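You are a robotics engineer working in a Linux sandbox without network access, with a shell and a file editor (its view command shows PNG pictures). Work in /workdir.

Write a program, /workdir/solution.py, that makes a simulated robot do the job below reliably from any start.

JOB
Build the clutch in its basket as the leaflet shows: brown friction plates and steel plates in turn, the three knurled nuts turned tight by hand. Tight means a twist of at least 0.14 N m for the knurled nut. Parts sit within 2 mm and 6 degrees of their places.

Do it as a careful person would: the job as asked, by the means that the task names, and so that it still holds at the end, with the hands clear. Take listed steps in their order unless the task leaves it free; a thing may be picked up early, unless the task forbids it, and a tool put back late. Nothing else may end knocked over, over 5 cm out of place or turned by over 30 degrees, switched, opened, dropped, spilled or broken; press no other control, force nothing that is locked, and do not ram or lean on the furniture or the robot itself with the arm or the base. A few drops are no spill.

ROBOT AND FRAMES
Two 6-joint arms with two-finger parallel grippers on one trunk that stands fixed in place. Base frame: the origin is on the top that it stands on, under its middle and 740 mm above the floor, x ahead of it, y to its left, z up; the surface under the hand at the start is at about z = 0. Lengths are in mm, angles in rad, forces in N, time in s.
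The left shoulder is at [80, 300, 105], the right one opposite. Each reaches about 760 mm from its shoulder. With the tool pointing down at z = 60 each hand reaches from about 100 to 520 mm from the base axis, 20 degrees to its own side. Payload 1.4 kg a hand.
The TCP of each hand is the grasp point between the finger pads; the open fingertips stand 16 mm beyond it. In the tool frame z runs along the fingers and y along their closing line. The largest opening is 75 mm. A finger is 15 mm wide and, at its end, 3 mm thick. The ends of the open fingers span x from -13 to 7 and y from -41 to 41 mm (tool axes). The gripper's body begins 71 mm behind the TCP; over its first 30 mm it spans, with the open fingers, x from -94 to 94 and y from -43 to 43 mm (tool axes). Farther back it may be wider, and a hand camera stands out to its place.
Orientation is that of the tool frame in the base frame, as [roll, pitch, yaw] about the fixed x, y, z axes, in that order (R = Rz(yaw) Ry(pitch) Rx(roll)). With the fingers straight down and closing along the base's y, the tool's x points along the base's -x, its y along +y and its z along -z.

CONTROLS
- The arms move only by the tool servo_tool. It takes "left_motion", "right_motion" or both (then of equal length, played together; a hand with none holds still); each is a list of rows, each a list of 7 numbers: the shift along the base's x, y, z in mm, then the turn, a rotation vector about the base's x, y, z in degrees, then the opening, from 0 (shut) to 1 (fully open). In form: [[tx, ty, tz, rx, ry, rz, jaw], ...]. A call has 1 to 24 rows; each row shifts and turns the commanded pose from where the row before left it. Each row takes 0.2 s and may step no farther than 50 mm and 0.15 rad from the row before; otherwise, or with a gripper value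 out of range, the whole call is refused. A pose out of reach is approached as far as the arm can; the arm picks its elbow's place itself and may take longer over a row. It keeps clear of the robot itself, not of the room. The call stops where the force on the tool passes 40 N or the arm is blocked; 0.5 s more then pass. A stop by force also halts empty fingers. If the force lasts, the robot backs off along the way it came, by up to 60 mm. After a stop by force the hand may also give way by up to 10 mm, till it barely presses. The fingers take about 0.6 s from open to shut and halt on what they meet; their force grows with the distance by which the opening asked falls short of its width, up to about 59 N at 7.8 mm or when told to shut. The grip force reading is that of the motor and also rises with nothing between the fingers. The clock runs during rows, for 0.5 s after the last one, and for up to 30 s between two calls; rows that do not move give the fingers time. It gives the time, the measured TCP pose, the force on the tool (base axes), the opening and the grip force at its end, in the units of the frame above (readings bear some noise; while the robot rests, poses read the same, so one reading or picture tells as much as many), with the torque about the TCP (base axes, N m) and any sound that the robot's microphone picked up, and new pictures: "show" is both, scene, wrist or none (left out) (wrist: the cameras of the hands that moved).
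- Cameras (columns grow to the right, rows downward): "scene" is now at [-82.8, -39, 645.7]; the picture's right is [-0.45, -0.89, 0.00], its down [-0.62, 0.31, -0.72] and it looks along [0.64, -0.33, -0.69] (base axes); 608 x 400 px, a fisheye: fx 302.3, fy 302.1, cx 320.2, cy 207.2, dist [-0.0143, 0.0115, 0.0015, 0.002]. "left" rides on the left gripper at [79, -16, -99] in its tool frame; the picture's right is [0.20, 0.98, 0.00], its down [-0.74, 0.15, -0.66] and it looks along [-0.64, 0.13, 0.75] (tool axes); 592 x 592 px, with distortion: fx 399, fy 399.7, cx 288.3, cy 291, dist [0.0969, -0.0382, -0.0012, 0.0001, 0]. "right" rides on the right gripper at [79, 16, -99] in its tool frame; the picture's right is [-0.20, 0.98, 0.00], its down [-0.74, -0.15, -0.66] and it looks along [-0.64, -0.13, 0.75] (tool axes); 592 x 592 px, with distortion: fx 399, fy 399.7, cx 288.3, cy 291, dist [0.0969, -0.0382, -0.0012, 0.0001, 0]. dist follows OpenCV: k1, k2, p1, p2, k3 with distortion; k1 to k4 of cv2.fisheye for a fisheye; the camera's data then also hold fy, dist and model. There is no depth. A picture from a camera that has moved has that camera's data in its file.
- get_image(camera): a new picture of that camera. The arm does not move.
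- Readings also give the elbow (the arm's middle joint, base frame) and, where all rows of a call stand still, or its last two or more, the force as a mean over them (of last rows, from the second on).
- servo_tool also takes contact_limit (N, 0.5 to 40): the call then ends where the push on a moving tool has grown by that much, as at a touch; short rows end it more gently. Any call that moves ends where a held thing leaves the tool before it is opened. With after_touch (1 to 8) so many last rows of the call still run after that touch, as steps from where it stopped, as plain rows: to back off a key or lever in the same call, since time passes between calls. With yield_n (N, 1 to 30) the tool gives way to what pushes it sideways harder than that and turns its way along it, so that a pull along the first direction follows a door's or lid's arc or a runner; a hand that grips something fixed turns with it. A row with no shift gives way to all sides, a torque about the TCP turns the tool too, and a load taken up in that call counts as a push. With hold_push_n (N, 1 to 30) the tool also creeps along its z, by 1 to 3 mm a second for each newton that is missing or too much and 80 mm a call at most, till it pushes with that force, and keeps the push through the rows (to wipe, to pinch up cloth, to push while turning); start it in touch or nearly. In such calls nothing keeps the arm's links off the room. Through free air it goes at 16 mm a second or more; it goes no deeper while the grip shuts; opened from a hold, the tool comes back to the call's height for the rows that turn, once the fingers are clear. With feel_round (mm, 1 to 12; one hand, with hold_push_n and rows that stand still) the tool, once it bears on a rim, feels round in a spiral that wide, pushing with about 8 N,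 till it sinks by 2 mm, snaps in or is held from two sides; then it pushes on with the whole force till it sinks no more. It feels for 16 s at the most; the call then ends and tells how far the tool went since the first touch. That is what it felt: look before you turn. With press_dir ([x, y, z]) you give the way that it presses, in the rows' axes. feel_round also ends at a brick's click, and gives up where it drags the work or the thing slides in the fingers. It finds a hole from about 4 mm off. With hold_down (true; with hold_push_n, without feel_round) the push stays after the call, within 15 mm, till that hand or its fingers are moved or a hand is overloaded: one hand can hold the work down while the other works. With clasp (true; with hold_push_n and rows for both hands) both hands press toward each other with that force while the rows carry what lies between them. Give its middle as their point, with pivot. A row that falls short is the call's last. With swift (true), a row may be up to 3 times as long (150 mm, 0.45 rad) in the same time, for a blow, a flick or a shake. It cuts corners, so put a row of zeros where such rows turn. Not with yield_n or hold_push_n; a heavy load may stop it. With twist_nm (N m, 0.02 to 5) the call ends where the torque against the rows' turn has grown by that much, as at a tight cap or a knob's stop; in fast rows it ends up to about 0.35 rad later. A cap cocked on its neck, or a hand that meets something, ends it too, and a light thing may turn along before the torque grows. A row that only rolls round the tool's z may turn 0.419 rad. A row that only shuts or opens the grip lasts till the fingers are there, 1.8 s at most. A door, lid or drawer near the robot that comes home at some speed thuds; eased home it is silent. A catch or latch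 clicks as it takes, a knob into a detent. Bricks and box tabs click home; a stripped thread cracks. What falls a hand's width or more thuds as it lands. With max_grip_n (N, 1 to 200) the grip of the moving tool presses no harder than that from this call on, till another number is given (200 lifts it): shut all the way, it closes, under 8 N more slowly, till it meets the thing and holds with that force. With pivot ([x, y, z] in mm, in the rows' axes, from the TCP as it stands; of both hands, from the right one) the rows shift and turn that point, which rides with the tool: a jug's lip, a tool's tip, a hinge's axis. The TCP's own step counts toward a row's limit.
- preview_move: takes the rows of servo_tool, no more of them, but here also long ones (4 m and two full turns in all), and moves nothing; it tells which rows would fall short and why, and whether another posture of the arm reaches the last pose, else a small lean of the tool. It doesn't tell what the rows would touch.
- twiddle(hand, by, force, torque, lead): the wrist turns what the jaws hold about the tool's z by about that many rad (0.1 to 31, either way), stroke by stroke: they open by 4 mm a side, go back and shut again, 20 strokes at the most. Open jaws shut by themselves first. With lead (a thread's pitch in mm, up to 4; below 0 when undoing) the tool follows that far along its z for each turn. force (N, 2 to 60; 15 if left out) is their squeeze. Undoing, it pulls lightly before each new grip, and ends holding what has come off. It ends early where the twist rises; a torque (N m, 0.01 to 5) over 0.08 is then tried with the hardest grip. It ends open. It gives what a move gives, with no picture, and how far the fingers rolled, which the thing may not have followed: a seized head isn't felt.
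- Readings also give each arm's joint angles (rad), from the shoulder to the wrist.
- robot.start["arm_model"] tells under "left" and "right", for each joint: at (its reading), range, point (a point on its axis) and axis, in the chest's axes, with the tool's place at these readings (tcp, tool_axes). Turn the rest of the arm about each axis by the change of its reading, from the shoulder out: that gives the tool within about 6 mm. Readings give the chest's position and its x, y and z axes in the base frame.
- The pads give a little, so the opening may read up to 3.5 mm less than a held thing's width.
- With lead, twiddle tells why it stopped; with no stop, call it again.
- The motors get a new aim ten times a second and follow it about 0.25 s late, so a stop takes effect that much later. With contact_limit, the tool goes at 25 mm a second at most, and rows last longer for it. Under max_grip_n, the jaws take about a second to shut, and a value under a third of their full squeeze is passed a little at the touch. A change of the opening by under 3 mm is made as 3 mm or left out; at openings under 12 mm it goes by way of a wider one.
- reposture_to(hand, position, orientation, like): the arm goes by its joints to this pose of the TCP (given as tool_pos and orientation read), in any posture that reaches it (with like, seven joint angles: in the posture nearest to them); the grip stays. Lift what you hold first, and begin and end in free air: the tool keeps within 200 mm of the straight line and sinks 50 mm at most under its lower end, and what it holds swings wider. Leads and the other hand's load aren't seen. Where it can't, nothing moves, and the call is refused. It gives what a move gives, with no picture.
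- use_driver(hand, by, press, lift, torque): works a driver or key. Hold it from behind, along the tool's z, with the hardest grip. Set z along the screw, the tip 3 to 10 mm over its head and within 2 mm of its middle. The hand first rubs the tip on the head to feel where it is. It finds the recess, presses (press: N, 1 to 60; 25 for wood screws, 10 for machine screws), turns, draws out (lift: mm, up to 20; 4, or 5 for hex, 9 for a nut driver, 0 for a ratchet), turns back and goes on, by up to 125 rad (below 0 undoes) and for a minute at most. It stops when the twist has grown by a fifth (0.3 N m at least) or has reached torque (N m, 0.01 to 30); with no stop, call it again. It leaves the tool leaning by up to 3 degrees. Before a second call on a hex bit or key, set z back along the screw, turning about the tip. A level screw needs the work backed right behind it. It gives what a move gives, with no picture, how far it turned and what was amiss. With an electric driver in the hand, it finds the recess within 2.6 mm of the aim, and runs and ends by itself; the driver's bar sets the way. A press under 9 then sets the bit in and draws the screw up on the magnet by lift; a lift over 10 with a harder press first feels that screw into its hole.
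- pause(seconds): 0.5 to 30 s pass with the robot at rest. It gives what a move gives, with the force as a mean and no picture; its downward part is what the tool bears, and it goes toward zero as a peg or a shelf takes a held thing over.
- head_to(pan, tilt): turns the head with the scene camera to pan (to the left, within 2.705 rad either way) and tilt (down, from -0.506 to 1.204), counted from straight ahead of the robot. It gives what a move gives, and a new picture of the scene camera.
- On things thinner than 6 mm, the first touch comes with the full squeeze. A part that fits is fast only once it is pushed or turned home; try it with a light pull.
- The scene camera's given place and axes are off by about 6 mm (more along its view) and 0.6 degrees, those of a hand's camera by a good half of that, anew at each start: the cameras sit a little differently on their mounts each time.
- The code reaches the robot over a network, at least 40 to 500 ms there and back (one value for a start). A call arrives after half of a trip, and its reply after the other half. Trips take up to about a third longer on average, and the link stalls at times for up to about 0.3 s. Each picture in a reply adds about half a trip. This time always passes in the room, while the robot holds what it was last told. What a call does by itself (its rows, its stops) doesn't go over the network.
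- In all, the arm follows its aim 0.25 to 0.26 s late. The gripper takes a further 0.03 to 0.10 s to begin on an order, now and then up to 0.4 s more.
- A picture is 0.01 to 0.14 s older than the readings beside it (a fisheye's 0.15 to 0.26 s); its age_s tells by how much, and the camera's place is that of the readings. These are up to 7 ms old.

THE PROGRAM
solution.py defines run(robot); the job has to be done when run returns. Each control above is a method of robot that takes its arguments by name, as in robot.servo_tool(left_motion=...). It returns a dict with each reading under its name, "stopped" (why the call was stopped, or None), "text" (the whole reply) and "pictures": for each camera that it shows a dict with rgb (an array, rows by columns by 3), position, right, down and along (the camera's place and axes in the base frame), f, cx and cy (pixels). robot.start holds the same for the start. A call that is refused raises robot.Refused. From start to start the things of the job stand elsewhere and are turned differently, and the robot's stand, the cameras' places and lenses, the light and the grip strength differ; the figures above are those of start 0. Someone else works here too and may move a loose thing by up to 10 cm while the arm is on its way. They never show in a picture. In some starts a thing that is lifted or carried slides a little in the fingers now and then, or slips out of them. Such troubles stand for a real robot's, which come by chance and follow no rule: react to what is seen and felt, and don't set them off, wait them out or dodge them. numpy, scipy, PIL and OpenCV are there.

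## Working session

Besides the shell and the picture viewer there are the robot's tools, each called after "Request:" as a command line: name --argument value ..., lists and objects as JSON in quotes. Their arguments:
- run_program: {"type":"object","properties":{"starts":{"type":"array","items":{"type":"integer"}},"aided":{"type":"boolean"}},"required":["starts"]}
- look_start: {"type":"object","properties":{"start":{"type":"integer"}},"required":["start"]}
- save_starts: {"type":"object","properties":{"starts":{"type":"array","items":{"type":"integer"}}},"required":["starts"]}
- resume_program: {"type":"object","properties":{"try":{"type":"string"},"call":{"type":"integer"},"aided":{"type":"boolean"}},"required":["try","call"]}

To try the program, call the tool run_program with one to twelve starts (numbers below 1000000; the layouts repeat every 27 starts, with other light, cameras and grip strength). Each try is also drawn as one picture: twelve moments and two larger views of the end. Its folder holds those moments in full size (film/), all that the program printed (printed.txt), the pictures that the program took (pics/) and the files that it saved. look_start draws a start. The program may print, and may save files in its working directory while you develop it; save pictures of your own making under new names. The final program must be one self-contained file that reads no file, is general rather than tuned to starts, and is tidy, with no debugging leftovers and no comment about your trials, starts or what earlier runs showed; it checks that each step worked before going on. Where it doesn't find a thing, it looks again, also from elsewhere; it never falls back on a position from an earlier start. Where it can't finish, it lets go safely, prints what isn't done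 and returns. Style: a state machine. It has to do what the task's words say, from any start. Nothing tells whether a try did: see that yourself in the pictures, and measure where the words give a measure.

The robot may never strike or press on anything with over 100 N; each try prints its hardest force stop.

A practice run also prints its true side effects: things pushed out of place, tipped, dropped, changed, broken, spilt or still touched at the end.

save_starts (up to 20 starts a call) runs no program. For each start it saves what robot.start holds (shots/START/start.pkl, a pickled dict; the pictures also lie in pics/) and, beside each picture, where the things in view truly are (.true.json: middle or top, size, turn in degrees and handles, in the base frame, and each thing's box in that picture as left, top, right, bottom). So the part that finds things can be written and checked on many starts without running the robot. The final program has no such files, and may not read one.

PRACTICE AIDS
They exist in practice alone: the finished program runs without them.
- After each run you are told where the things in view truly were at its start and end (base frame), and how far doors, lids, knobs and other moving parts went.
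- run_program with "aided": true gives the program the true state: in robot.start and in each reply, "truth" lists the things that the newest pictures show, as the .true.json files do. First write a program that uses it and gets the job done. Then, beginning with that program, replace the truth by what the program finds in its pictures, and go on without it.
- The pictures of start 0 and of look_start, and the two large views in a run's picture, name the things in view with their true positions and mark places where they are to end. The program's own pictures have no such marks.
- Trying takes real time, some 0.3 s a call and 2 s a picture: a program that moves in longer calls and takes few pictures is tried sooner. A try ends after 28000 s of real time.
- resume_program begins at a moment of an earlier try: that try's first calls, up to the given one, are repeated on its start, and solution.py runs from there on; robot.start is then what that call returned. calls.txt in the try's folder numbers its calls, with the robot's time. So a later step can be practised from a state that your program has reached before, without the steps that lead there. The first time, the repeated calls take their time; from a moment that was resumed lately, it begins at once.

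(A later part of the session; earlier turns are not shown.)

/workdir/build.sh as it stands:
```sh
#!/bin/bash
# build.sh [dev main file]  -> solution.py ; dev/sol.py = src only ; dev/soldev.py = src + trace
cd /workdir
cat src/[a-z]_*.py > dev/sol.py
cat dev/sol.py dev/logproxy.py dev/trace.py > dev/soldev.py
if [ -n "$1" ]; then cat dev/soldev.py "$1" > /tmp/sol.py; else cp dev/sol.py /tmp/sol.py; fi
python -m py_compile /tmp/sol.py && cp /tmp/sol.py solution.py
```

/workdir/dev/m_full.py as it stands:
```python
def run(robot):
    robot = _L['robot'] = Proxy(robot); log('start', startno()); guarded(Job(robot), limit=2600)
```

```bash
cd /workdir && cat src/f_find.py
```

```text
# ---------------------------------------------------------------- finding things

RING = Shape(3).circle(51, 0)
LYING = [rz(radians(a)) @ ry(pi / 2) for a in range(0, 360, 20)]
LEANING = [rz(radians(a)) @ ry(radians(t)) for t, step in ((25, 60), (48, 36), (70, 30), (115, 36))
           for a in range(0, 360, step)]
FOUND, CLEAR = 0.42, 0.62       # the scores at which a part's model counts as fitting, and as fitting beyond doubt


def on_bench(P, margin=0):
    return np.all((P[..., :2] > BENCH[0] + margin) & (P[..., :2] < BENCH[1] - margin), axis=-1)


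def plan_grid(low, high, step, z):
    X, Y = np.meshgrid(np.arange(low[0], high[0], step), np.arange(low[1], high[1], step))
    return np.dstack([X, Y, 0 * X + z])


def tints(view, table_points=None):
    """Redness, blueness and brightness of each pixel as logarithms, counted from those of the table."""
    if 'tints' not in view.cache:
        g = np.log(cv2.GaussianBlur(view.rgb.astype(np.float32), (0, 0), 0.7 if view.fisheye else 1.2) + 6)
        tint = np.dstack([g[..., 0] - g[..., 1], g[..., 2] - g[..., 1], g[..., 1]])
        if table_points is None:
            table_points = view.ground(pixel_grid(view, 10), 0)
            table_points = table_points[on_bench(table_points)]
            table_points = table_points[view.shows(table_points)]
        values = sample(tint, view.project(table_points)) if len(table_points) else tint[::8, ::8].reshape(-1, 3)
        values = values[(values[:, 2] > 3.9) & (np.abs(values[:, :2]).max(1) < 0.45)]
        table = [-0.1, -0.05, 4.8]
        if len(values) > 30:
            greenness = -values[:, 0] - values[:, 1]
            greenest = values[(greenness > np.percentile(greenness, 50)) & (values[:, 0] < np.percentile(values[:, 0], 60))]
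            table = np.median(greenest if len(greenest) else values, 0)
        view.cache['tints'] = tint - np.float32(table)
    return view.cache['tints']


def coloured(tint, colour):
    red, blue, bright = np.moveaxis(tint, -1, 0)
    if colour == 'red':
        return (red > 0.45) & (red + 2 * blue > 0.35)
    if colour == 'yellow':
        return (blue < -0.38) & (red < -0.8 * blue - 0.12) & (red > 0.02)
    if colour == 'brown':
        return (red > 0.33) & (red > -0.9 * blue) & (red + 2 * blue < 0.35)
    if colour == 'cream':
        return (red > 0.07) & (red < 0.33) & (blue < -0.03) & (blue > -0.45) & (bright > 0.15)
    if colour == 'blue':
        return (blue > 0.25) & (red < -0.2)
    if colour == 'table':
        return (np.abs(red + blue) < 0.06) & (np.abs(red) < 0.11) & (np.abs(bright) < 0.7)
    metal = (red + blue > 0.07) & (blue > -0.04) & (red > 0.02) & (red < 0.3) & (blue < 0.35)
    return metal | (bright < -1.25) if colour == 'metal' else metal & (bright < 0.25)


def find_fixture(view):
    """The fixture's pose in the base frame, from a picture of the scene camera."""
    step, half = 6, 70
    grid = plan_grid((-400, -950), (1050, 950), step, 10)
    uv = view.project(grid)
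    ahead = plan_grid((80, -400), (500, 400), 10, 0).reshape(-1, 3)
    tint = sample(tints(view, ahead[view.framed(view.project(ahead))]), uv)
    picture = np.float32(np.dstack([coloured(tint, 'cream'), coloured(tint, 'blue')]) & view.framed(uv)[..., None])
    guesses = []
    for yaw in radians(np.arange(0, 360, 5)):
        P = plan_grid([-half * step] * 2, [half * step + 1] * 2, step, 0) @ rz(yaw)
        x, y = P[..., 0], np.abs(P[..., 1])
        rack = np.maximum(np.abs(x - 135) - 22, np.abs(y - 240) - 150)
        stand = np.min([norm(P[..., :2] - at, axis=-1) for at in STANDS], axis=0)
        cream = 1.0 * ((rack < 0) | (stand < 24)) - 0.8 * (((rack > 5) & (rack < 30)) | ((stand > 30) & (stand < 42)))
        square = np.maximum(np.abs(x), y)
        blue = 3.0 * (square < 70) - 1.5 * ((square > 80) & (square < 110))
        _, score, _, (i, j) = cv2.minMaxLoc(cv2.matchTemplate(picture, np.float32(np.dstack([cream, blue])), cv2.TM_CCORR))
        guesses.append((score, pose(rz(yaw), grid[j + half, i + half] * [1, 1, 0])))
    fits = [view.fit(Fixture(), T, spread(15, 6, 0.7, 4), sigmas=(5, 4, 3, 2, 1.5, 1, 0.7))
            for _, T in sorted(guesses, key=lambda g: -g[0])[:2]]
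    return max(fits, key=lambda f: f.score)


def find_leaflet(view):
    guesses = [pose(None, (222, y, 0)) for y in range(-120, 141, 12)]
    fits = [view.fit(LEAFLET, T, spread(15, 1, 0.5, 3), sigmas=(4, 2, 1)) for T in guesses]

    def contrast(fit):
        """Paper inside the outline, something darker outside."""
        heights = np.linspace(0.1, 0.9, 9)
        sides = [np.c_[134 * heights, 0 * heights + y, 265 * heights] for y in (-204, 204, -219, 219)]
        bright = [sample(tints(view), view.project(apply(fit.T, P)))[:, 2] for P in sides]
        return np.clip(np.r_[bright[0] - bright[2], bright[1] - bright[3]], -0.3, 0.3).mean()

    return max(fits, key=lambda f: f.score + 2 * contrast(f))


def agreement(view, shape, T, but=None):
    """How well the picture's edges run along the shape's."""
    P, D = view.edges(shape, T, but)
    if len(P) < 8:
        return 0.0
    uv, n = view.trace(apply(T, P), D @ T[:3, :3].T)
    return (sample(view.grain(), uv) * np.c_[n[:, 0] ** 2 - n[:, 1] ** 2, 2 * n[:, 0] * n[:, 1]]).sum(1).mean()


def share(view, colour, P, but=None):
    """The share of the points P, as far as they show, that have a colour."""
    P = P[view.shows(P, but)] if len(P) else P
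    return coloured(sample(tints(view), view.project(P)), colour).mean() if len(P) else 0.0


def hoop(T, radius):
    a = np.linspace(0, 2 * pi, 61)[1:]
    return apply(T, np.c_[radius * cos(a), radius * sin(a), 0 * a])


def pixel_grid(view, step):
    return plan_grid((step / 2, step / 2), view.rgb.shape[1::-1], step, 0)[..., :2].reshape(-1, 2)


def ring_places(view, z):
    """Where circles of a plate's size show at about the height z."""
    step = 2.0
    corners = view.ground(pixel_grid(view, 24), z)
    corners = corners[on_bench(corners) & (norm(corners - view.eye, axis=1) < SIGHT)]
    if len(corners) < 4:
        return []
    grid = plan_grid(corners.min(0) - 50, corners.max(0) + 50, step, z)
    uv = view.project(grid)
    flat = sample(cv2.GaussianBlur(view.soft, (0, 0), 1.2), uv)
    gx, gy = cv2.Sobel(flat, -1, 1, 0) / 8, cv2.Sobel(flat, -1, 0, 1) / 8
    xx, yy, xy = (gx * gx).sum(2), (gy * gy).sum(2), (gx * gy).sum(2)
    m = np.sqrt(xx + yy) + 1e-6
    weight = np.float32(view.framed(uv)) / ((m + 6) * m)
    X, Y = np.meshgrid(*[np.arange(-58, 59, step)] * 2)
    r = np.hypot(X, Y) + 1e-6
    band = np.exp(-0.5 * ((r - 51) / 1.6) ** 2)
    kernels = np.float32([X * X - Y * Y, 2 * X * Y] / r ** 2 * band / band.sum())
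    match = sum(cv2.filter2D(image * weight, -1, kernel, borderType=cv2.BORDER_CONSTANT)
                for image, kernel in zip((xx - yy, 2 * xy), kernels))
    brown = np.float32(coloured(sample(tints(view), uv), 'brown') & view.framed(uv))
    lining = np.float32(np.abs(r - 44.7) < 5.5)
    match += 0.5 * cv2.filter2D(brown, -1, (lining - 0.5 * (r < 58) * (1 - lining)) / lining.sum(), borderType=cv2.BORDER_CONSTANT)
    peaks = (match == cv2.dilate(match, np.ones((13, 13)))) & (match > 0.1)
    return list(grid[peaks][np.argsort(-match[peaks])][:10])


def fringe(view, kind, T, but):
    """Points just outside a part's outline, but for those that others of its kind stand behind."""
    skin = apply(T, kind.shape.skin(2))
    hull = view.project(skin)
    hull = hull[ConvexHull(hull).vertices]
    along = np.r_[0, np.cumsum(norm(np.roll(hull, -1, 0) - hull, axis=1))]
    uv = np.c_[[np.interp(np.linspace(0, along[-1], 60), along, np.r_[c, c[0]]) for c in hull.T]].T
    uv += unit(uv - uv.mean(0)) * (2.5 + view.scale(T[:3, 3]))
    rays = view.rays(uv)
    for owner, shape, other in view.solids:
        if shape is kind.shape and owner is not but and len(rays):
            rays = rays[~view.behind(shape, other, view.eye + 1000 * rays)]
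    return view.eye + rays * norm(T[:3, 3] - view.eye)


def buried(kind, T):
    """Whether a small part would lie inside a rack, and not upright in its row of holes."""
    x, y, z = np.abs(apply(T, kind.shape.skin(2)) - (135, 0, 0)).T
    return np.mean((x < 20) & (np.abs(y - 240) < 148) & (z < 10)) > 0.15 and (abs(T[0, 3] - 135) > 5 or tilt(T) % 170 > 10)


def rating(view, kind, fit, but=None):
    """The fit with its score cut down where the picture lacks the part's colour.

    Dark metal has faint edges on the table; it gains where its colour ends at its outline.
    """
    if fit.count < (80 if kind in PLATES else 30) or (kind in SMALL and buried(kind, fit.T)):
        return Fit(fit.T)
    score = fit.score
    if kind in PLATES:
        if but is None and abs(unit(view.eye - fit.T[:3, 3]) @ fit.T[:3, 2]) < 0.25:
            return Fit(fit.T)
        face = hoop(lifted(fit.T, -4 if kind is PRESSURE else kind.half), 45)
        brown = share(view, 'brown', face, but)
        colour = brown / 0.4 if kind is FRICTION else 1.3 - 2 * brown - 1.5 * share(view, 'table', face, but)
    else:
        skin, round_it = apply(fit.T, kind.shape.skin(2) * [0.85, 0.85, 0.9]), fringe(view, kind, fit.T, but)
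        colour = share(view, kind.colour, skin, but) / 0.5
        if kind.colour in ('red', 'yellow'):
            colour = min(colour / 1.5, 1) - 0.7 * share(view, kind.colour, round_it, but)
        else:
            score += 0.25 * max(share(view, 'metal', skin, but) - share(view, 'metal', round_it, but) - 0.45, 0)
    return Fit(fit.T, score * np.clip(colour, 0, 1), fit.count, fit.info)


def plate_at(view, p, but=None):
    """The plate whose rim shows near the point p: its kind and its fit."""
    leans = [np.eye(3)] + [rot(rz(a) @ [0.2, 0, 0]) for a in np.arange(4) * pi / 2]
    rims = []
    for R in leans:
        rims.append(view.fit(RING, pose(R, p), spread(6, 8, 8, 1), sigmas=(5, 3, 2, 1), but=but))
        if rims[0].score > 0.6 or rims[0].count < 25:
            break
    rim = max(rims, key=lambda f: f.score)
    if rim.score < 0.3 or rim.count < 25:
        return None, Fit(rim.T)
    if share(view, 'brown', hoop(rim.T, 45), but) > 0.25:
        kinds = [FRICTION]
    else:
        kinds = [PRESSURE, STEEL] if share(view, 'metal', hoop(rim.T, 30), but) > 0.6 else [STEEL, PRESSURE]
    found = []
    for kind in kinds:
        middle = pose(None, (0, 0, 4 if kind is PRESSURE else -kind.half))
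        levels = [rim.T, pose(None, rim.T[:3, 3])] + ([rim.T @ pose(None, (0, 0, 6))] if kind is PRESSURE else [])
        turns = np.arange(0, kind.fold, 6 if kind is PRESSURE else 4)
        poses = sorted((T @ middle @ pose(rz(radians(a))) for T in levels for a in turns),
                       key=lambda T: -agreement(view, kind.shape, T, but))
        found += [(kind, rating(view, kind, view.fit(kind.shape, T, spread(5, 8, 6, 5), but=but), but)) for T in poses[:2]]
        if found[-1][1].score > 0.55:
            break
    return max(found, key=lambda f: f[1].score)


def blobs(view, colour):
    """Patches of a colour, of about a small part's size, that no known thing accounts for: middle pixel and mask."""
    mask = coloured(tints(view), colour)
    v, u = np.nonzero(mask[::2, ::2])
    if not len(u):
        return []
    ground = view.ground(2 * np.c_[u, v], 2)
    free = on_bench(ground, 25) & (norm(ground - view.eye, axis=1) < SIGHT)
    plain = colour in ('grey', 'metal')
    dark = tints(view)[2 * v, 2 * u, 2] < -0.7
    for owner, shape, T in view.solids:
        # A small part may lie on the fixture or on a plate; there only a clear colour tells it from them.
        bears = isinstance(owner, Fixture) or (isinstance(owner, Part) and owner.kind in PLATES)
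        if not bears or (plain and shape not in (STAND, RACK)):
            test = free & ~dark if shape in (FRICTION.shape, STEEL.shape) else free
            free[np.flatnonzero(test)[view.behind(shape, T, ground[test], 2.0)]] = False
    keep = np.zeros(mask[::2, ::2].shape, np.uint8)
    keep[v[free], u[free]] = 1
    mask = np.uint8(mask) & np.kron(keep, np.ones((2, 2), np.uint8))[:mask.shape[0], :mask.shape[1]]
    mask = cv2.morphologyEx(cv2.morphologyEx(mask, cv2.MORPH_CLOSE, np.ones((3, 3))), cv2.MORPH_OPEN, np.ones((5, 5)))
    count, labels, stats, middles = cv2.connectedComponentsWithStats(mask)
    found = []
    for k in range(1, count):
        area = stats[k, cv2.CC_STAT_AREA] / view.scale(view.ground(middles[k], 10)) ** 2
        if (110 if plain else 70) < area < 1500 and view.framed(middles[k], 12):
            found.append((middles[k], labels == k))
    return found


def silhouette(view, kind, T):
    image = np.zeros(view.rgb.shape[:2], np.uint8)
    outline = cv2.convexHull(np.float32(view.project(apply(T, kind.shape.skin(2))).clip(-2000, 2000)))
    return cv2.fillConvexPoly(image, np.int32(16 * outline), 1, shift=4) > 0


def resting(kind, R, level):
    """The height of the middle of a part that lies on a level with the turn R."""
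    return level - (kind.shape.skin(2) @ R[2]).min()


def seal_contrast(view, T):
    """How much darker than its races the bearing's seal shows."""
    face = T @ pose(None, (0, 0, 5 * np.sign(apply(inv(T), view.eye)[2])))
    outer, seal, inner = (np.median(sample(tints(view), view.project(hoop(face, r)))[:, 2]) for r in (11.8, 9, 6.1))
    return min(outer, inner) - seal


def leaning(T, slack=6):
    """Whether a part neither stands nor lies level."""
    return slack < tilt(T) % 90 < 90 - slack


def levels(view, kind, pixel, floor):
    """The heights that a small part could stand on where a pixel shows it; floor has points on all that could bear it."""
    for x, y, z in POCKETS.get(kind, ()):
        if norm(np.cross((x, y, z + kind.half) - view.eye, view.rays(pixel))) < 5:
            return [z]
    found, floor = [], floor[norm(np.cross(floor - view.eye, view.rays(pixel)), axis=1) < 25]
    for level in np.arange(0.0, 100, 2):
        below = floor[np.abs(floor[:, :2] - view.ground(pixel, level + kind.half)[:2]).max(1) < 5, 2]
        top = below.max() if len(below) else 0.0
        if (abs(top - level) <= 1 or level == 0) and all(abs(min(top, level + 1) - z) > 1.5 for z in found):
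            found.append(top if level else 0.0)
    return sorted(found)[:4]


def small_part_at(view, kinds, pixel, mask, floor):
    """The small part that a patch shows: its kind and its fit. It stands, it lies, or it leans on something."""
    def guess(kind, R, level):
        return pose(R, view.ground(pixel, resting(kind, R, level)))

    def rated(kind, fit):
        fit = rating(view, kind, fit)
        fit.score *= min(1.0, 0.35 + (silhouette(view, kind, fit.T) & mask).sum() / mask.sum() / 1.3)
        if kind is BEARING:
            fit.score *= np.clip(seal_contrast(view, fit.T) / 0.35, 0, 1)
        propped = norm(floor[floor[:, 2] > 4] - fit.T[:3, 3], axis=1).min() < np.hypot(kind.radius, kind.half) + 3
        fit.score -= 0.03 * (tilt(fit.T) % 174 > 6) + leaning(fit.T) * (0.07 * (kind.colour == 'grey') + 0.1 * (not propped))
        return kind, fit

    def tried(kind, turns, heights, cov, count):
        turns = [R for R in turns if R[2, 2] > -0.1 or not kind.either_way]
        slid = [view.slide(kind.shape, guess(kind, R, z), reach, level=True) for R, z in product(turns, heights)]
        return [rated(kind, view.fit(kind.shape, fit.T, cov, sigmas=(4, 3, 2.5, 1.5, 1, 0.7)))
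                for fit in sorted(slid, key=lambda f: -f.score)[:count]]

    reach, found = int(9 * view.scale(view.ground(pixel, 10))) + 2, []
    heights = {kind: levels(view, kind, pixel, floor) for kind in kinds}
    for kind in kinds:
        found += tried(kind, [np.eye(3), rx(pi)], heights[kind], spread(5, 0.15, 0.7, 1), 8)
    for kind in kinds if max(fit.score for _, fit in found) < CLEAR else []:
        found += tried(kind, LYING, heights[kind], spread(5, 0.15, 0.7, 15), 6) if kind is not RETAINER else []
        found += tried(kind, LEANING, heights[kind][:1], spread(5, 2, 15, 15), 5)
    return max(found, key=lambda f: f[1].score)
```

```bash
cd /workdir && cat src/g_world.py
```

```text
# ---------------------------------------------------------------- what is known of the bench

CELLS = plan_grid(BENCH[0] + 10, BENCH[1], 20, 4).reshape(-1, 3)
PALM = Shape().block(BODY)


def in_clutch(part):
    return norm(part.p[:2]) < 62 and part.p[2] > 25


def lies_on(a, b):
    """Whether part a would be moved if part b were lifted."""
    if a is b or norm((a.p - b.p)[:2]) > a.kind.radius + b.kind.radius + 25:
        return False
    A, B = (apply(part.T, part.kind.shape.skin(2)) for part in (a, b))
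    over, under = (P[cKDTree(Q[:, :2]).query(P[:, :2], distance_upper_bound=2.5)[0] < 9] for P, Q in ((A, B), (B, A)))
    if not len(over):
        return False
    if a.kind in SMALL and b.kind in PLATES and tilt(a.T) > 12:
        return over[:, 2].max() > under[:, 2].min()
    if b.kind in SMALL and a.kind in PLATES and tilt(b.T) > 12:
        return under[:, 2].max() <= over[:, 2].min()
    return over[:, 2].mean() > under[:, 2].mean()


def refit(view, part, cov):
    """Fits a part near its known pose; a fit from farther off counts only if it is clearly better."""
    best, kind = Fit(part.T), part.kind
    trials = [(part.T, sigmas, 0.015) for sigmas in ((1.5, 1, 0.7), (3, 2, 1.5, 1, 0.7), (6, 4, 2.5, 1.5, 1, 0.7))]
    if kind in SMALL and not kind.either_way:
        trials.append((part.T @ FLIP, (6, 4, 2.5, 1.5, 1, 0.7), 0.04))
    for T, sigmas, margin in trials:
        fit = rating(view, kind, view.fit(kind.shape, T, cov, sigmas=sigmas, but=part), part)
        if fit.score > best.score + margin:
            best = fit
    if kind.fold and best.score:
        turns = [best.T @ pose(rz(radians(a))) for a in np.linspace(0, kind.fold, 12, endpoint=False)]
        T = max(turns, key=lambda T: agreement(view, kind.shape, T, part))
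        fit = best if T is turns[0] else rating(view, kind, view.fit(kind.shape, T, cov, but=part), part)
        if fit.score > best.score + 0.015:
            best = fit
    return best


def sits(part, seat, proud=0.0):
    """Whether a part is seen in its seat; a small one's height and lean show less exactly than a plate's."""
    height, lean = (2.5, 7) if part.kind in SMALL else (1.7, 4.5)
    off, upright = part.p - seat[:3, 3], min(tilt(part.T), 180 - tilt(part.T) if part.kind.either_way else 180)
    return norm(off[:2]) < 2 and -height < off[2] < height + proud and upright < lean


def grounded(view, kind, T, floor):
    """Slides a small part's pose along the line of sight till it rests on what lies under it."""
    skin, ray = apply(T, kind.shape.skin(2)), unit(T[:3, 3] - view.eye)
    low = skin[skin[:, 2].argmin()]
    under = floor[(norm(floor[:, :2] - low[:2], axis=1) < 3) & (floor[:, 2] < low[2] + 4), 2]
    air = min(low[2], low[2] - max(under, default=0.0), key=abs)
    return pose(None, -ray * air / ray[2]) @ T if kind in SMALL and abs(air) < 4 and leaning(T) else T


class World:
    """The arms, the fixture and the parts, as the pictures have shown them."""

    def __init__(self, robot):
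        self.robot = robot
        self.right, self.left = self.arms = Arm(robot, 'right'), Arm(robot, 'left')
        self.fixture, self.furniture, self.parts = Fixture(), [], []
        self.ghosts = []                        # parts that have turned out to be none
        self.load = self.held = None            # the part in the hand, and its pose in the tool frame
        self.seen = np.zeros(len(CELLS), bool)

    def loose(self, kind=None):
        return [p for p in self.parts if not p.built and p is not self.load and kind in (None, p.kind)]

    def solids(self, arm, *but):
        """All that an arm has to keep clear of."""
        columns = [(ARM_COLUMN, pose(None, other.base() * [1, 1, 0])) for other in self.arms if other is not arm]
        parts = [(p.kind.shape, p.T) for p in self.parts if p not in but and p is not self.load]
        return self.fixture.members + self.furniture + columns + parts

    def floor(self, *but):
        """Points on all that lies or stands on the table."""
        solids = self.solids(None, *but)
        return np.vstack([apply(T, shape.skin(4 if shape.size()[1] < 170 else 15)) for shape, T in solids])

    def likely(self, rounds):
        """The cells worth searching: first those round the fixture, later all."""
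        x, y = np.abs(CELLS[:, :2] - (50, 0)).T
        near = ((x < 260) & (y < 520)) | (rounds > 1)
        taken = np.abs(CELLS[:, :2]).max(1) < 66
        for shape, T in self.furniture + [(ARM_COLUMN, pose(None, arm.base() * [1, 1, 0])) for arm in self.arms]:
            if shape is not ARM_PLATE:
                taken |= shape.hides(apply(inv(T), 1e4 * UP), apply(inv(T), CELLS), 5)
        return near & ~taken

    def spots(self, arm, part, R, cost=0.0):
        """Bare places within easy reach of the right arm, where an arm could put a part down.

        R is the part's turn there, with x pointing away from the right arm's base.
        """
        kind, floor = part.kind, self.floor(part)
        places = [(*cell[:2], resting(kind, R, 0)) for cell in CELLS[self.seen & on_bench(CELLS, 80)]]
        spare = cKDTree(floor[:, :2]).query(np.reshape(places, (-1, 3))[:, :2])[0] - kind.radius - 6 * (kind is FRICTION)
        for at in STANDS if kind in PLATES else []:
            gaps = [norm(p.p[:2] - at) - p.kind.radius for p in self.parts if p is not part]
            places, spare = places + [(*at, 12 + kind.half)], np.r_[spare, min(gaps + [999]) - kind.radius]
        places = np.reshape(places, (-1, 3))
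        own, right = (norm((places - a.base())[:, :2], axis=1) for a in (arm, self.right))
        costs = ((right - 320) / 70) ** 2 + (np.maximum(own - 400, 0) / 60) ** 2 + norm(places - part.p, axis=1) / 150
        costs += np.maximum(45 - spare, 0) / 8 + np.where(spare < (8 if kind in PLATES else 18), np.inf, 0)
        costs[norm((places - part.p)[:, :2], axis=1) < 45] = np.inf
        goals = []
        while len(goals) < 3 and len(costs) and costs.min() < np.inf:
            best = costs.argmin()
            x, y, _ = places[best] - self.right.base()
            goals.append(Goal(pose(rz(np.arctan2(y, x)) @ R, places[best]), fall=9, cost=cost + costs[best]))
            costs[norm(places - places[best], axis=1) < 70] = np.inf
        return goals

    # -- the scene camera

    def find_bench(self):
        """Finds the fixture and the leaflet, turning the head where the first picture doesn't show them."""
        picture = self.robot.start['pictures']['scene']
        for pan in (-0.4, 0.1, -0.8, None):
            view = View(picture)
            fit = find_fixture(view)
            if fit.score > 0.36 and fit.count > 500:
                break
            if pan is None:
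                raise Trouble('the basket is not to be seen')
            picture = self.robot.head_to(pan=pan, tilt=0.9)['pictures']['scene']
        view.T = inv(fit.T) @ view.T
        stand = inv(pose(swing(fit.T[:3, 2], UP) @ fit.T[:3, :3], fit.T[:3, 3] * [1, 1, 0]))
        self.furniture = [(WALL, pose()), (BINS, pose()), (POLE, stand), (LEAFLET, find_leaflet(view).T)]
        for arm in self.arms:
            arm.stand = stand
            self.furniture.append((ARM_PLATE, stand @ pose(None, arm.foot * [1, 1, 0])))

    # -- the hands' cameras

    def find_mount(self, arm, picture):
        """Finds where the camera sits on the hand from where its picture shows the fingers."""
        view = View(picture)
        guesses = [pose(None, depth * view.T[:3, 2]) @ arm.reading for depth in range(-12, 13, 4)]
        fit = view.search(finger_shape(arm.width), guesses, spread(7, 7, 0.35, 0.35), 40)
        arm.mount = inv(fit.T if fit.score > 0.4 else arm.reading) @ view.T
        return fit.score > 0.6

    def stage(self, view, arm):
        """Gives a hand's picture its camera's true pose and the solids that stand in it."""
        tool = arm.tool()
        if self.load:
            self.load.T = tool @ self.held
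        view.T = tool @ arm.mount
        view.solids = [(arm, finger_shape(arm.width), tool), (arm, PALM, tool)]
        view.solids += [(self.fixture, shape, T) for shape, T in self.fixture.members]
        view.solids += [(part, part.kind.shape, part.T) for part in self.parts]
        view.solids += [(self, shape, T) for shape, T in self.furniture]
        view.solids += [(self, ARM_FOOT if a is arm else ARM_COLUMN, pose(None, a.base() * [1, 1, 0])) for a in self.arms]

    def fixture_in(self, view, arm, cov):
        """Fits the fixture to a hand's picture, searching as widely as the arm's errors call for."""
        own = self.fixture
        if not arm.calibrated:
            draws = np.random.default_rng(0).multivariate_normal(np.zeros(6), cov, 16)
            slid = sorted((view.slide(own, nudge(pose(), d), 90, own) for d in draws), key=lambda f: -f.score)
            fits = [view.fit(own, f.T, cov, pose(), (6, 4, 4, 2.5, 1.5, 1, 0.7), own) for f in slid[:4]]
            return max(fits, key=lambda f: f.score)
        middle = view.ground(view.centre * [1, 0.7], 20)
        A = np.c_[np.eye(3), np.cross(np.eye(3), middle).T]
        doubt = np.sqrt(np.trace(A @ cov @ A.T)) * view.scale(middle)
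        fit = view.fit(own, pose(), cov, but=own)
        if fit.count and fit.score < 0.45:
            wider = view.fit(own, view.slide(own, pose(), int(3 * doubt) + 3, own).T, cov, pose(), but=own)
            fit = max(fit, wider, key=lambda f: f.score)
        return fit

    def follow_basket(self, view):
        """Notes how the basket has turned on its base, with all that is built into it."""
        own = self.fixture
        fit = view.fit(BASKET, own.basket, spread(0.5, 0.3, 0.2, 2), but=own)
        if fit.score > 0.4 and fit.count > 250:
            turn = pose(rz(gap(own.basket, fit.T)[5]))
            own.basket = turn @ own.basket
            for part in self.parts:
                part.T = turn @ part.T if part.built else part.T

    def look(self, arm):
        """Takes a picture with a hand's camera, and corrects the arm's errors by the fixture in it."""
        view = View(arm.play([], 0, show='wrist')['pictures'][arm.hand])
        for again in (True, False):
            self.stage(view, arm)
            J, cov, before = arm.sensitivity(), arm.cov, arm.tool()
            fit = self.fixture_in(view, arm, J @ cov @ J.T)
            if fit.score < 0.36 or fit.count < (100 if arm.calibrated else 500):
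                return view
            arm.learn(J, fit)
            arm.calibrated = True
            if not again or norm(gap(before, arm.tool())[:3]) < 4:
                break
            arm.cov = cov
        self.stage(view, arm)
        if view.scale(HUB_TOP * UP) > 1.5:
            self.follow_basket(view)
            self.stage(view, arm)
        return view

    def revisit(self, view, part):
        """Fits a known part anew, and forgets it if it is plainly not there; tells whether it is in doubt."""
        kind, scale = part.kind, view.scale(part.p)
        shown = view.shows(apply(part.T, kind.shape.skin(4)), part).mean()
        if shown < 0.4 or scale < view.focal[0] / SIGHT:
            return False
        level = not leaning(part.T, 4)
        cov = spread(3, 0.1, 0.5, 8) if level and kind in SMALL else spread(3, 0.7, 2, 3) if level else spread(3, 2, 4, 4)
        fit = refit(view, part, cov)
        if fit.score < FOUND + 0.1:
            wider = rating(view, kind, view.search(kind.shape, [part.T], cov, int(7 * scale), part, True), part)
            fit = max(fit, wider, key=lambda f: f.score)
        if level and kind in SMALL and fit.count and not in_clutch(part):
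            fit = self.relevel(view, part, fit, cov)
        closer = scale * shown > 1.25 * part.sure
        if fit.score > FOUND + (0.08 if closer and shown > 0.7 else 0):
            if scale * shown > 0.75 * part.sure:
                part.T = fit.T if level else grounded(view, kind, fit.T, self.floor(part))
                part.sure, part.score = scale * shown, fit.score
            part.view = view.given
        elif shown > 0.7 and (scale * shown > 0.6 * part.sure or fit.score < 0.15):
            self.parts.remove(part)
        doubted = part in self.parts and kind in SMALL and closer and fit.score < CLEAR and not in_clutch(part)
        view.solids = [s for s in view.solids if s[0] is not part]
        view.solids += [(part, kind.shape, part.T)] * (part in self.parts and not doubted)
        return doubted

    def relevel(self, view, part, fit, cov):
        """Tries a small part's fit on each height that it could stand on along the line of sight."""
        kind, pixel = part.kind, view.project(fit.T[:3, 3])
        heights = [resting(kind, fit.T[:3, :3], z) for z in levels(view, kind, pixel, self.floor(part))]
        others = [pose(fit.T[:3, :3], view.ground(pixel, z)) for z in heights if abs(z - fit.T[2, 3]) > 1.5]
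        fits = [rating(view, kind, view.fit(kind.shape, T, cov, but=part), part) for T in others]
        bonus = 0.04 if len(others) < len(heights) else -0.04
        return max([fit] + fits, key=lambda f: f.score + bonus * (f is fit))

    def discover(self, view, doubted):
        """Adds the parts that a picture shows and that are not known yet, or that it shows to be otherwise."""
        def add(kind, fit):
            if fit.score < FOUND:
                return
            fit.T = grounded(view, kind, fit.T, floor)
            p, skin = fit.T[:3, 3], apply(fit.T, kind.shape.skin(4))
            shown = view.shows(skin).mean()
            for part in [part for part in doubted if norm(np.cross(part.p - p, unit(p - view.eye))) < 11]:
                same = part.kind is kind and part.view is view.given and norm(part.p - p) < 2 and abs(tilt(part.T) - tilt(fit.T)) < 8
                if same or (part.view is view.given and fit.score < part.score + 0.01):
                    return
                self.parts = [other for other in self.parts if other is not part]
            rivals = self.parts + [ghost for ghost in self.ghosts if ghost.kind is kind]
            twin = any((part.kind in SMALL) == (kind in SMALL) and norm(part.p - p) < 11 for part in rivals)
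            if shown > 0.35 and not twin and skin[:, 2].min() > -4 and (kind in SMALL or skin[:, 2].min() < 20):
                self.parts.append(Part(kind, fit.T, view.scale(p) * shown, view.given, fit.score))
                view.solids.append((self.parts[-1], kind.shape, fit.T))

        def wanted(kind):
            return sum(p.built for p in self.parts if p.kind is kind) < kind.count

        floor = self.floor()
        for p in ring_places(view, 14) if any(map(wanted, PLATES)) else []:
            known = any(part.kind in PLATES and norm((part.p - p)[:2]) < 25 for part in self.parts)
            if not known and norm(p[:2]) > 60 and view.shows(hoop(pose(None, p), 45)).mean() > 0.33:
                add(*plate_at(view, p))
        floor = self.floor(*doubted)
        for colour, kinds in (('red', [SPRING]), ('yellow', [NUT]), ('metal', [BEARING, PIN, RETAINER])):
            kinds = list(filter(wanted, kinds))
            for pixel, mask in blobs(view, colour) if kinds else []:
                add(*small_part_at(view, kinds, pixel, mask, floor))

    def weed(self):
        """Drops the poorer of two parts in one place, and those that fit poorly where a kind seems to have too many."""
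        for a, b in combinations(sorted(self.loose(), key=lambda p: -p.score * p.sure), 2):
            if norm(a.p - b.p) < 6 and (a.kind in SMALL) == (b.kind in SMALL) and a in self.parts and b in self.parts:
                self.parts.remove(b)
        for kind in PLATES + SMALL:
            loose = sorted(self.loose(kind), key=lambda p: -p.score)
            accounted = sum(p.kind is kind for p in self.parts) - len(loose)
            for part in loose[max(kind.count - accounted, 0):]:
                if part.score < FOUND + 0.12:
                    self.parts.remove(part)

    def perceive(self, arm):
        """Looks, and brings what is known of the loose parts up to date."""
        view = self.look(arm)
        self.discover(view, [part for part in sorted(self.loose(), key=lambda p: -p.p[2]) if self.revisit(view, part)])
        self.weed()
        near = norm(CELLS - view.eye, axis=1) < SIGHT - 50
        near[near] = view.framed(view.project(CELLS[near]), 25)
        view.solids = [s for s in view.solids if s[1] not in (STAND, RACK, FRICTION.shape, STEEL.shape)]
        self.seen[near] |= view.shows(CELLS[near])
        return view

    def forget(self, part, radius):
        """Gives a part up, and with it what was known of the bench round it."""
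        self.parts = [p for p in self.parts if p is not part]
        self.seen[norm((CELLS - part.p)[:, :2], axis=1) < radius] = False

    def weigh(self, view, arm):
        """Finds how the part lies in the fingers; tells whether it is there.

        A spring's coils offer an edge to almost any pose, so its fit is kept close to the turn that it had.
        """
        part, tool = self.load, arm.tool()
        frame = np.kron(np.eye(2), tool[:3, :3])
        sizes = np.array([2, 1.2, 2, 3, 5, 3] if part.kind in PLATES else [2, 0.5, 2, 2, 6, 2]) * np.repeat([1, radians(1)], 3)
        cov, stiff = (frame @ np.diag((sizes * np.repeat([1, k], 3)) ** 2) @ frame.T for k in (1, 0.3))
        fit = refit(view, part, stiff if part.kind is SPRING else cov)
        if fit.score < 0.55:
            pad = pose(None, (0, 0, 12))
            guesses = [tool @ pad @ pose(ry(radians(a))) @ inv(pad) @ self.held for a in (0, -8, 8, -17, 17, -28, 28, -42, 42)]
            wider = rating(view, part.kind, view.search(part.kind.shape, guesses, cov, 28, but=part), part)
            fit = wider if wider.score > fit.score + 0.04 + 0.2 * norm(gap(part.T, wider.T)[3:]) else fit
        if fit.score < 0.33:
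            return False
        slid = max(norm(np.cross(fit.T[:3, 3] - part.p, unit(part.p - view.eye))) - 1.2, 0)
        part.T = view.ranged(fit.T, part.p, np.diag(0.5 + slid ** 2 * np.array([0.3, 0.3, 3]))) if part.kind in SMALL else fit.T
        self.held = inv(tool) @ part.T
        return True

    def seated(self, view, part, seat):
        """Finds how a part lies that has been let go over its seat."""
        part.T, cov = seat, spread(1.5, 2, 2, 3)
        fit = refit(view, part, cov)
        for height in (-3, 3, 7, 12, 18) if fit.score < 0.55 else ():
            other = rating(view, part.kind, view.fit(part.kind.shape, lifted(seat, height), cov, but=part), part)
            fit = other if other.score > fit.score + 0.04 else fit
        part.T = view.ranged(fit.T, seat[:3, 3], spread(0.5, 1.5, 0, 0)) if part.kind in SMALL else fit.T
        part.sure, part.view, part.score = view.scale(part.p), view.given, fit.score
```

```bash
cd /workdir && ./build.sh dev/m_full.py && timeout 550 python dev/dry.py 13 19
```

```text
13 todo 0 calls 596 pics 141 clock 1025 cpu 17
19 todo 0 calls 660 pics 155 clock 1125 cpu 31
```

```bash
cd /workdir && cp -r src keep/src_024 && ./build.sh dev/m_full.py
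```

```text
(no output)
```

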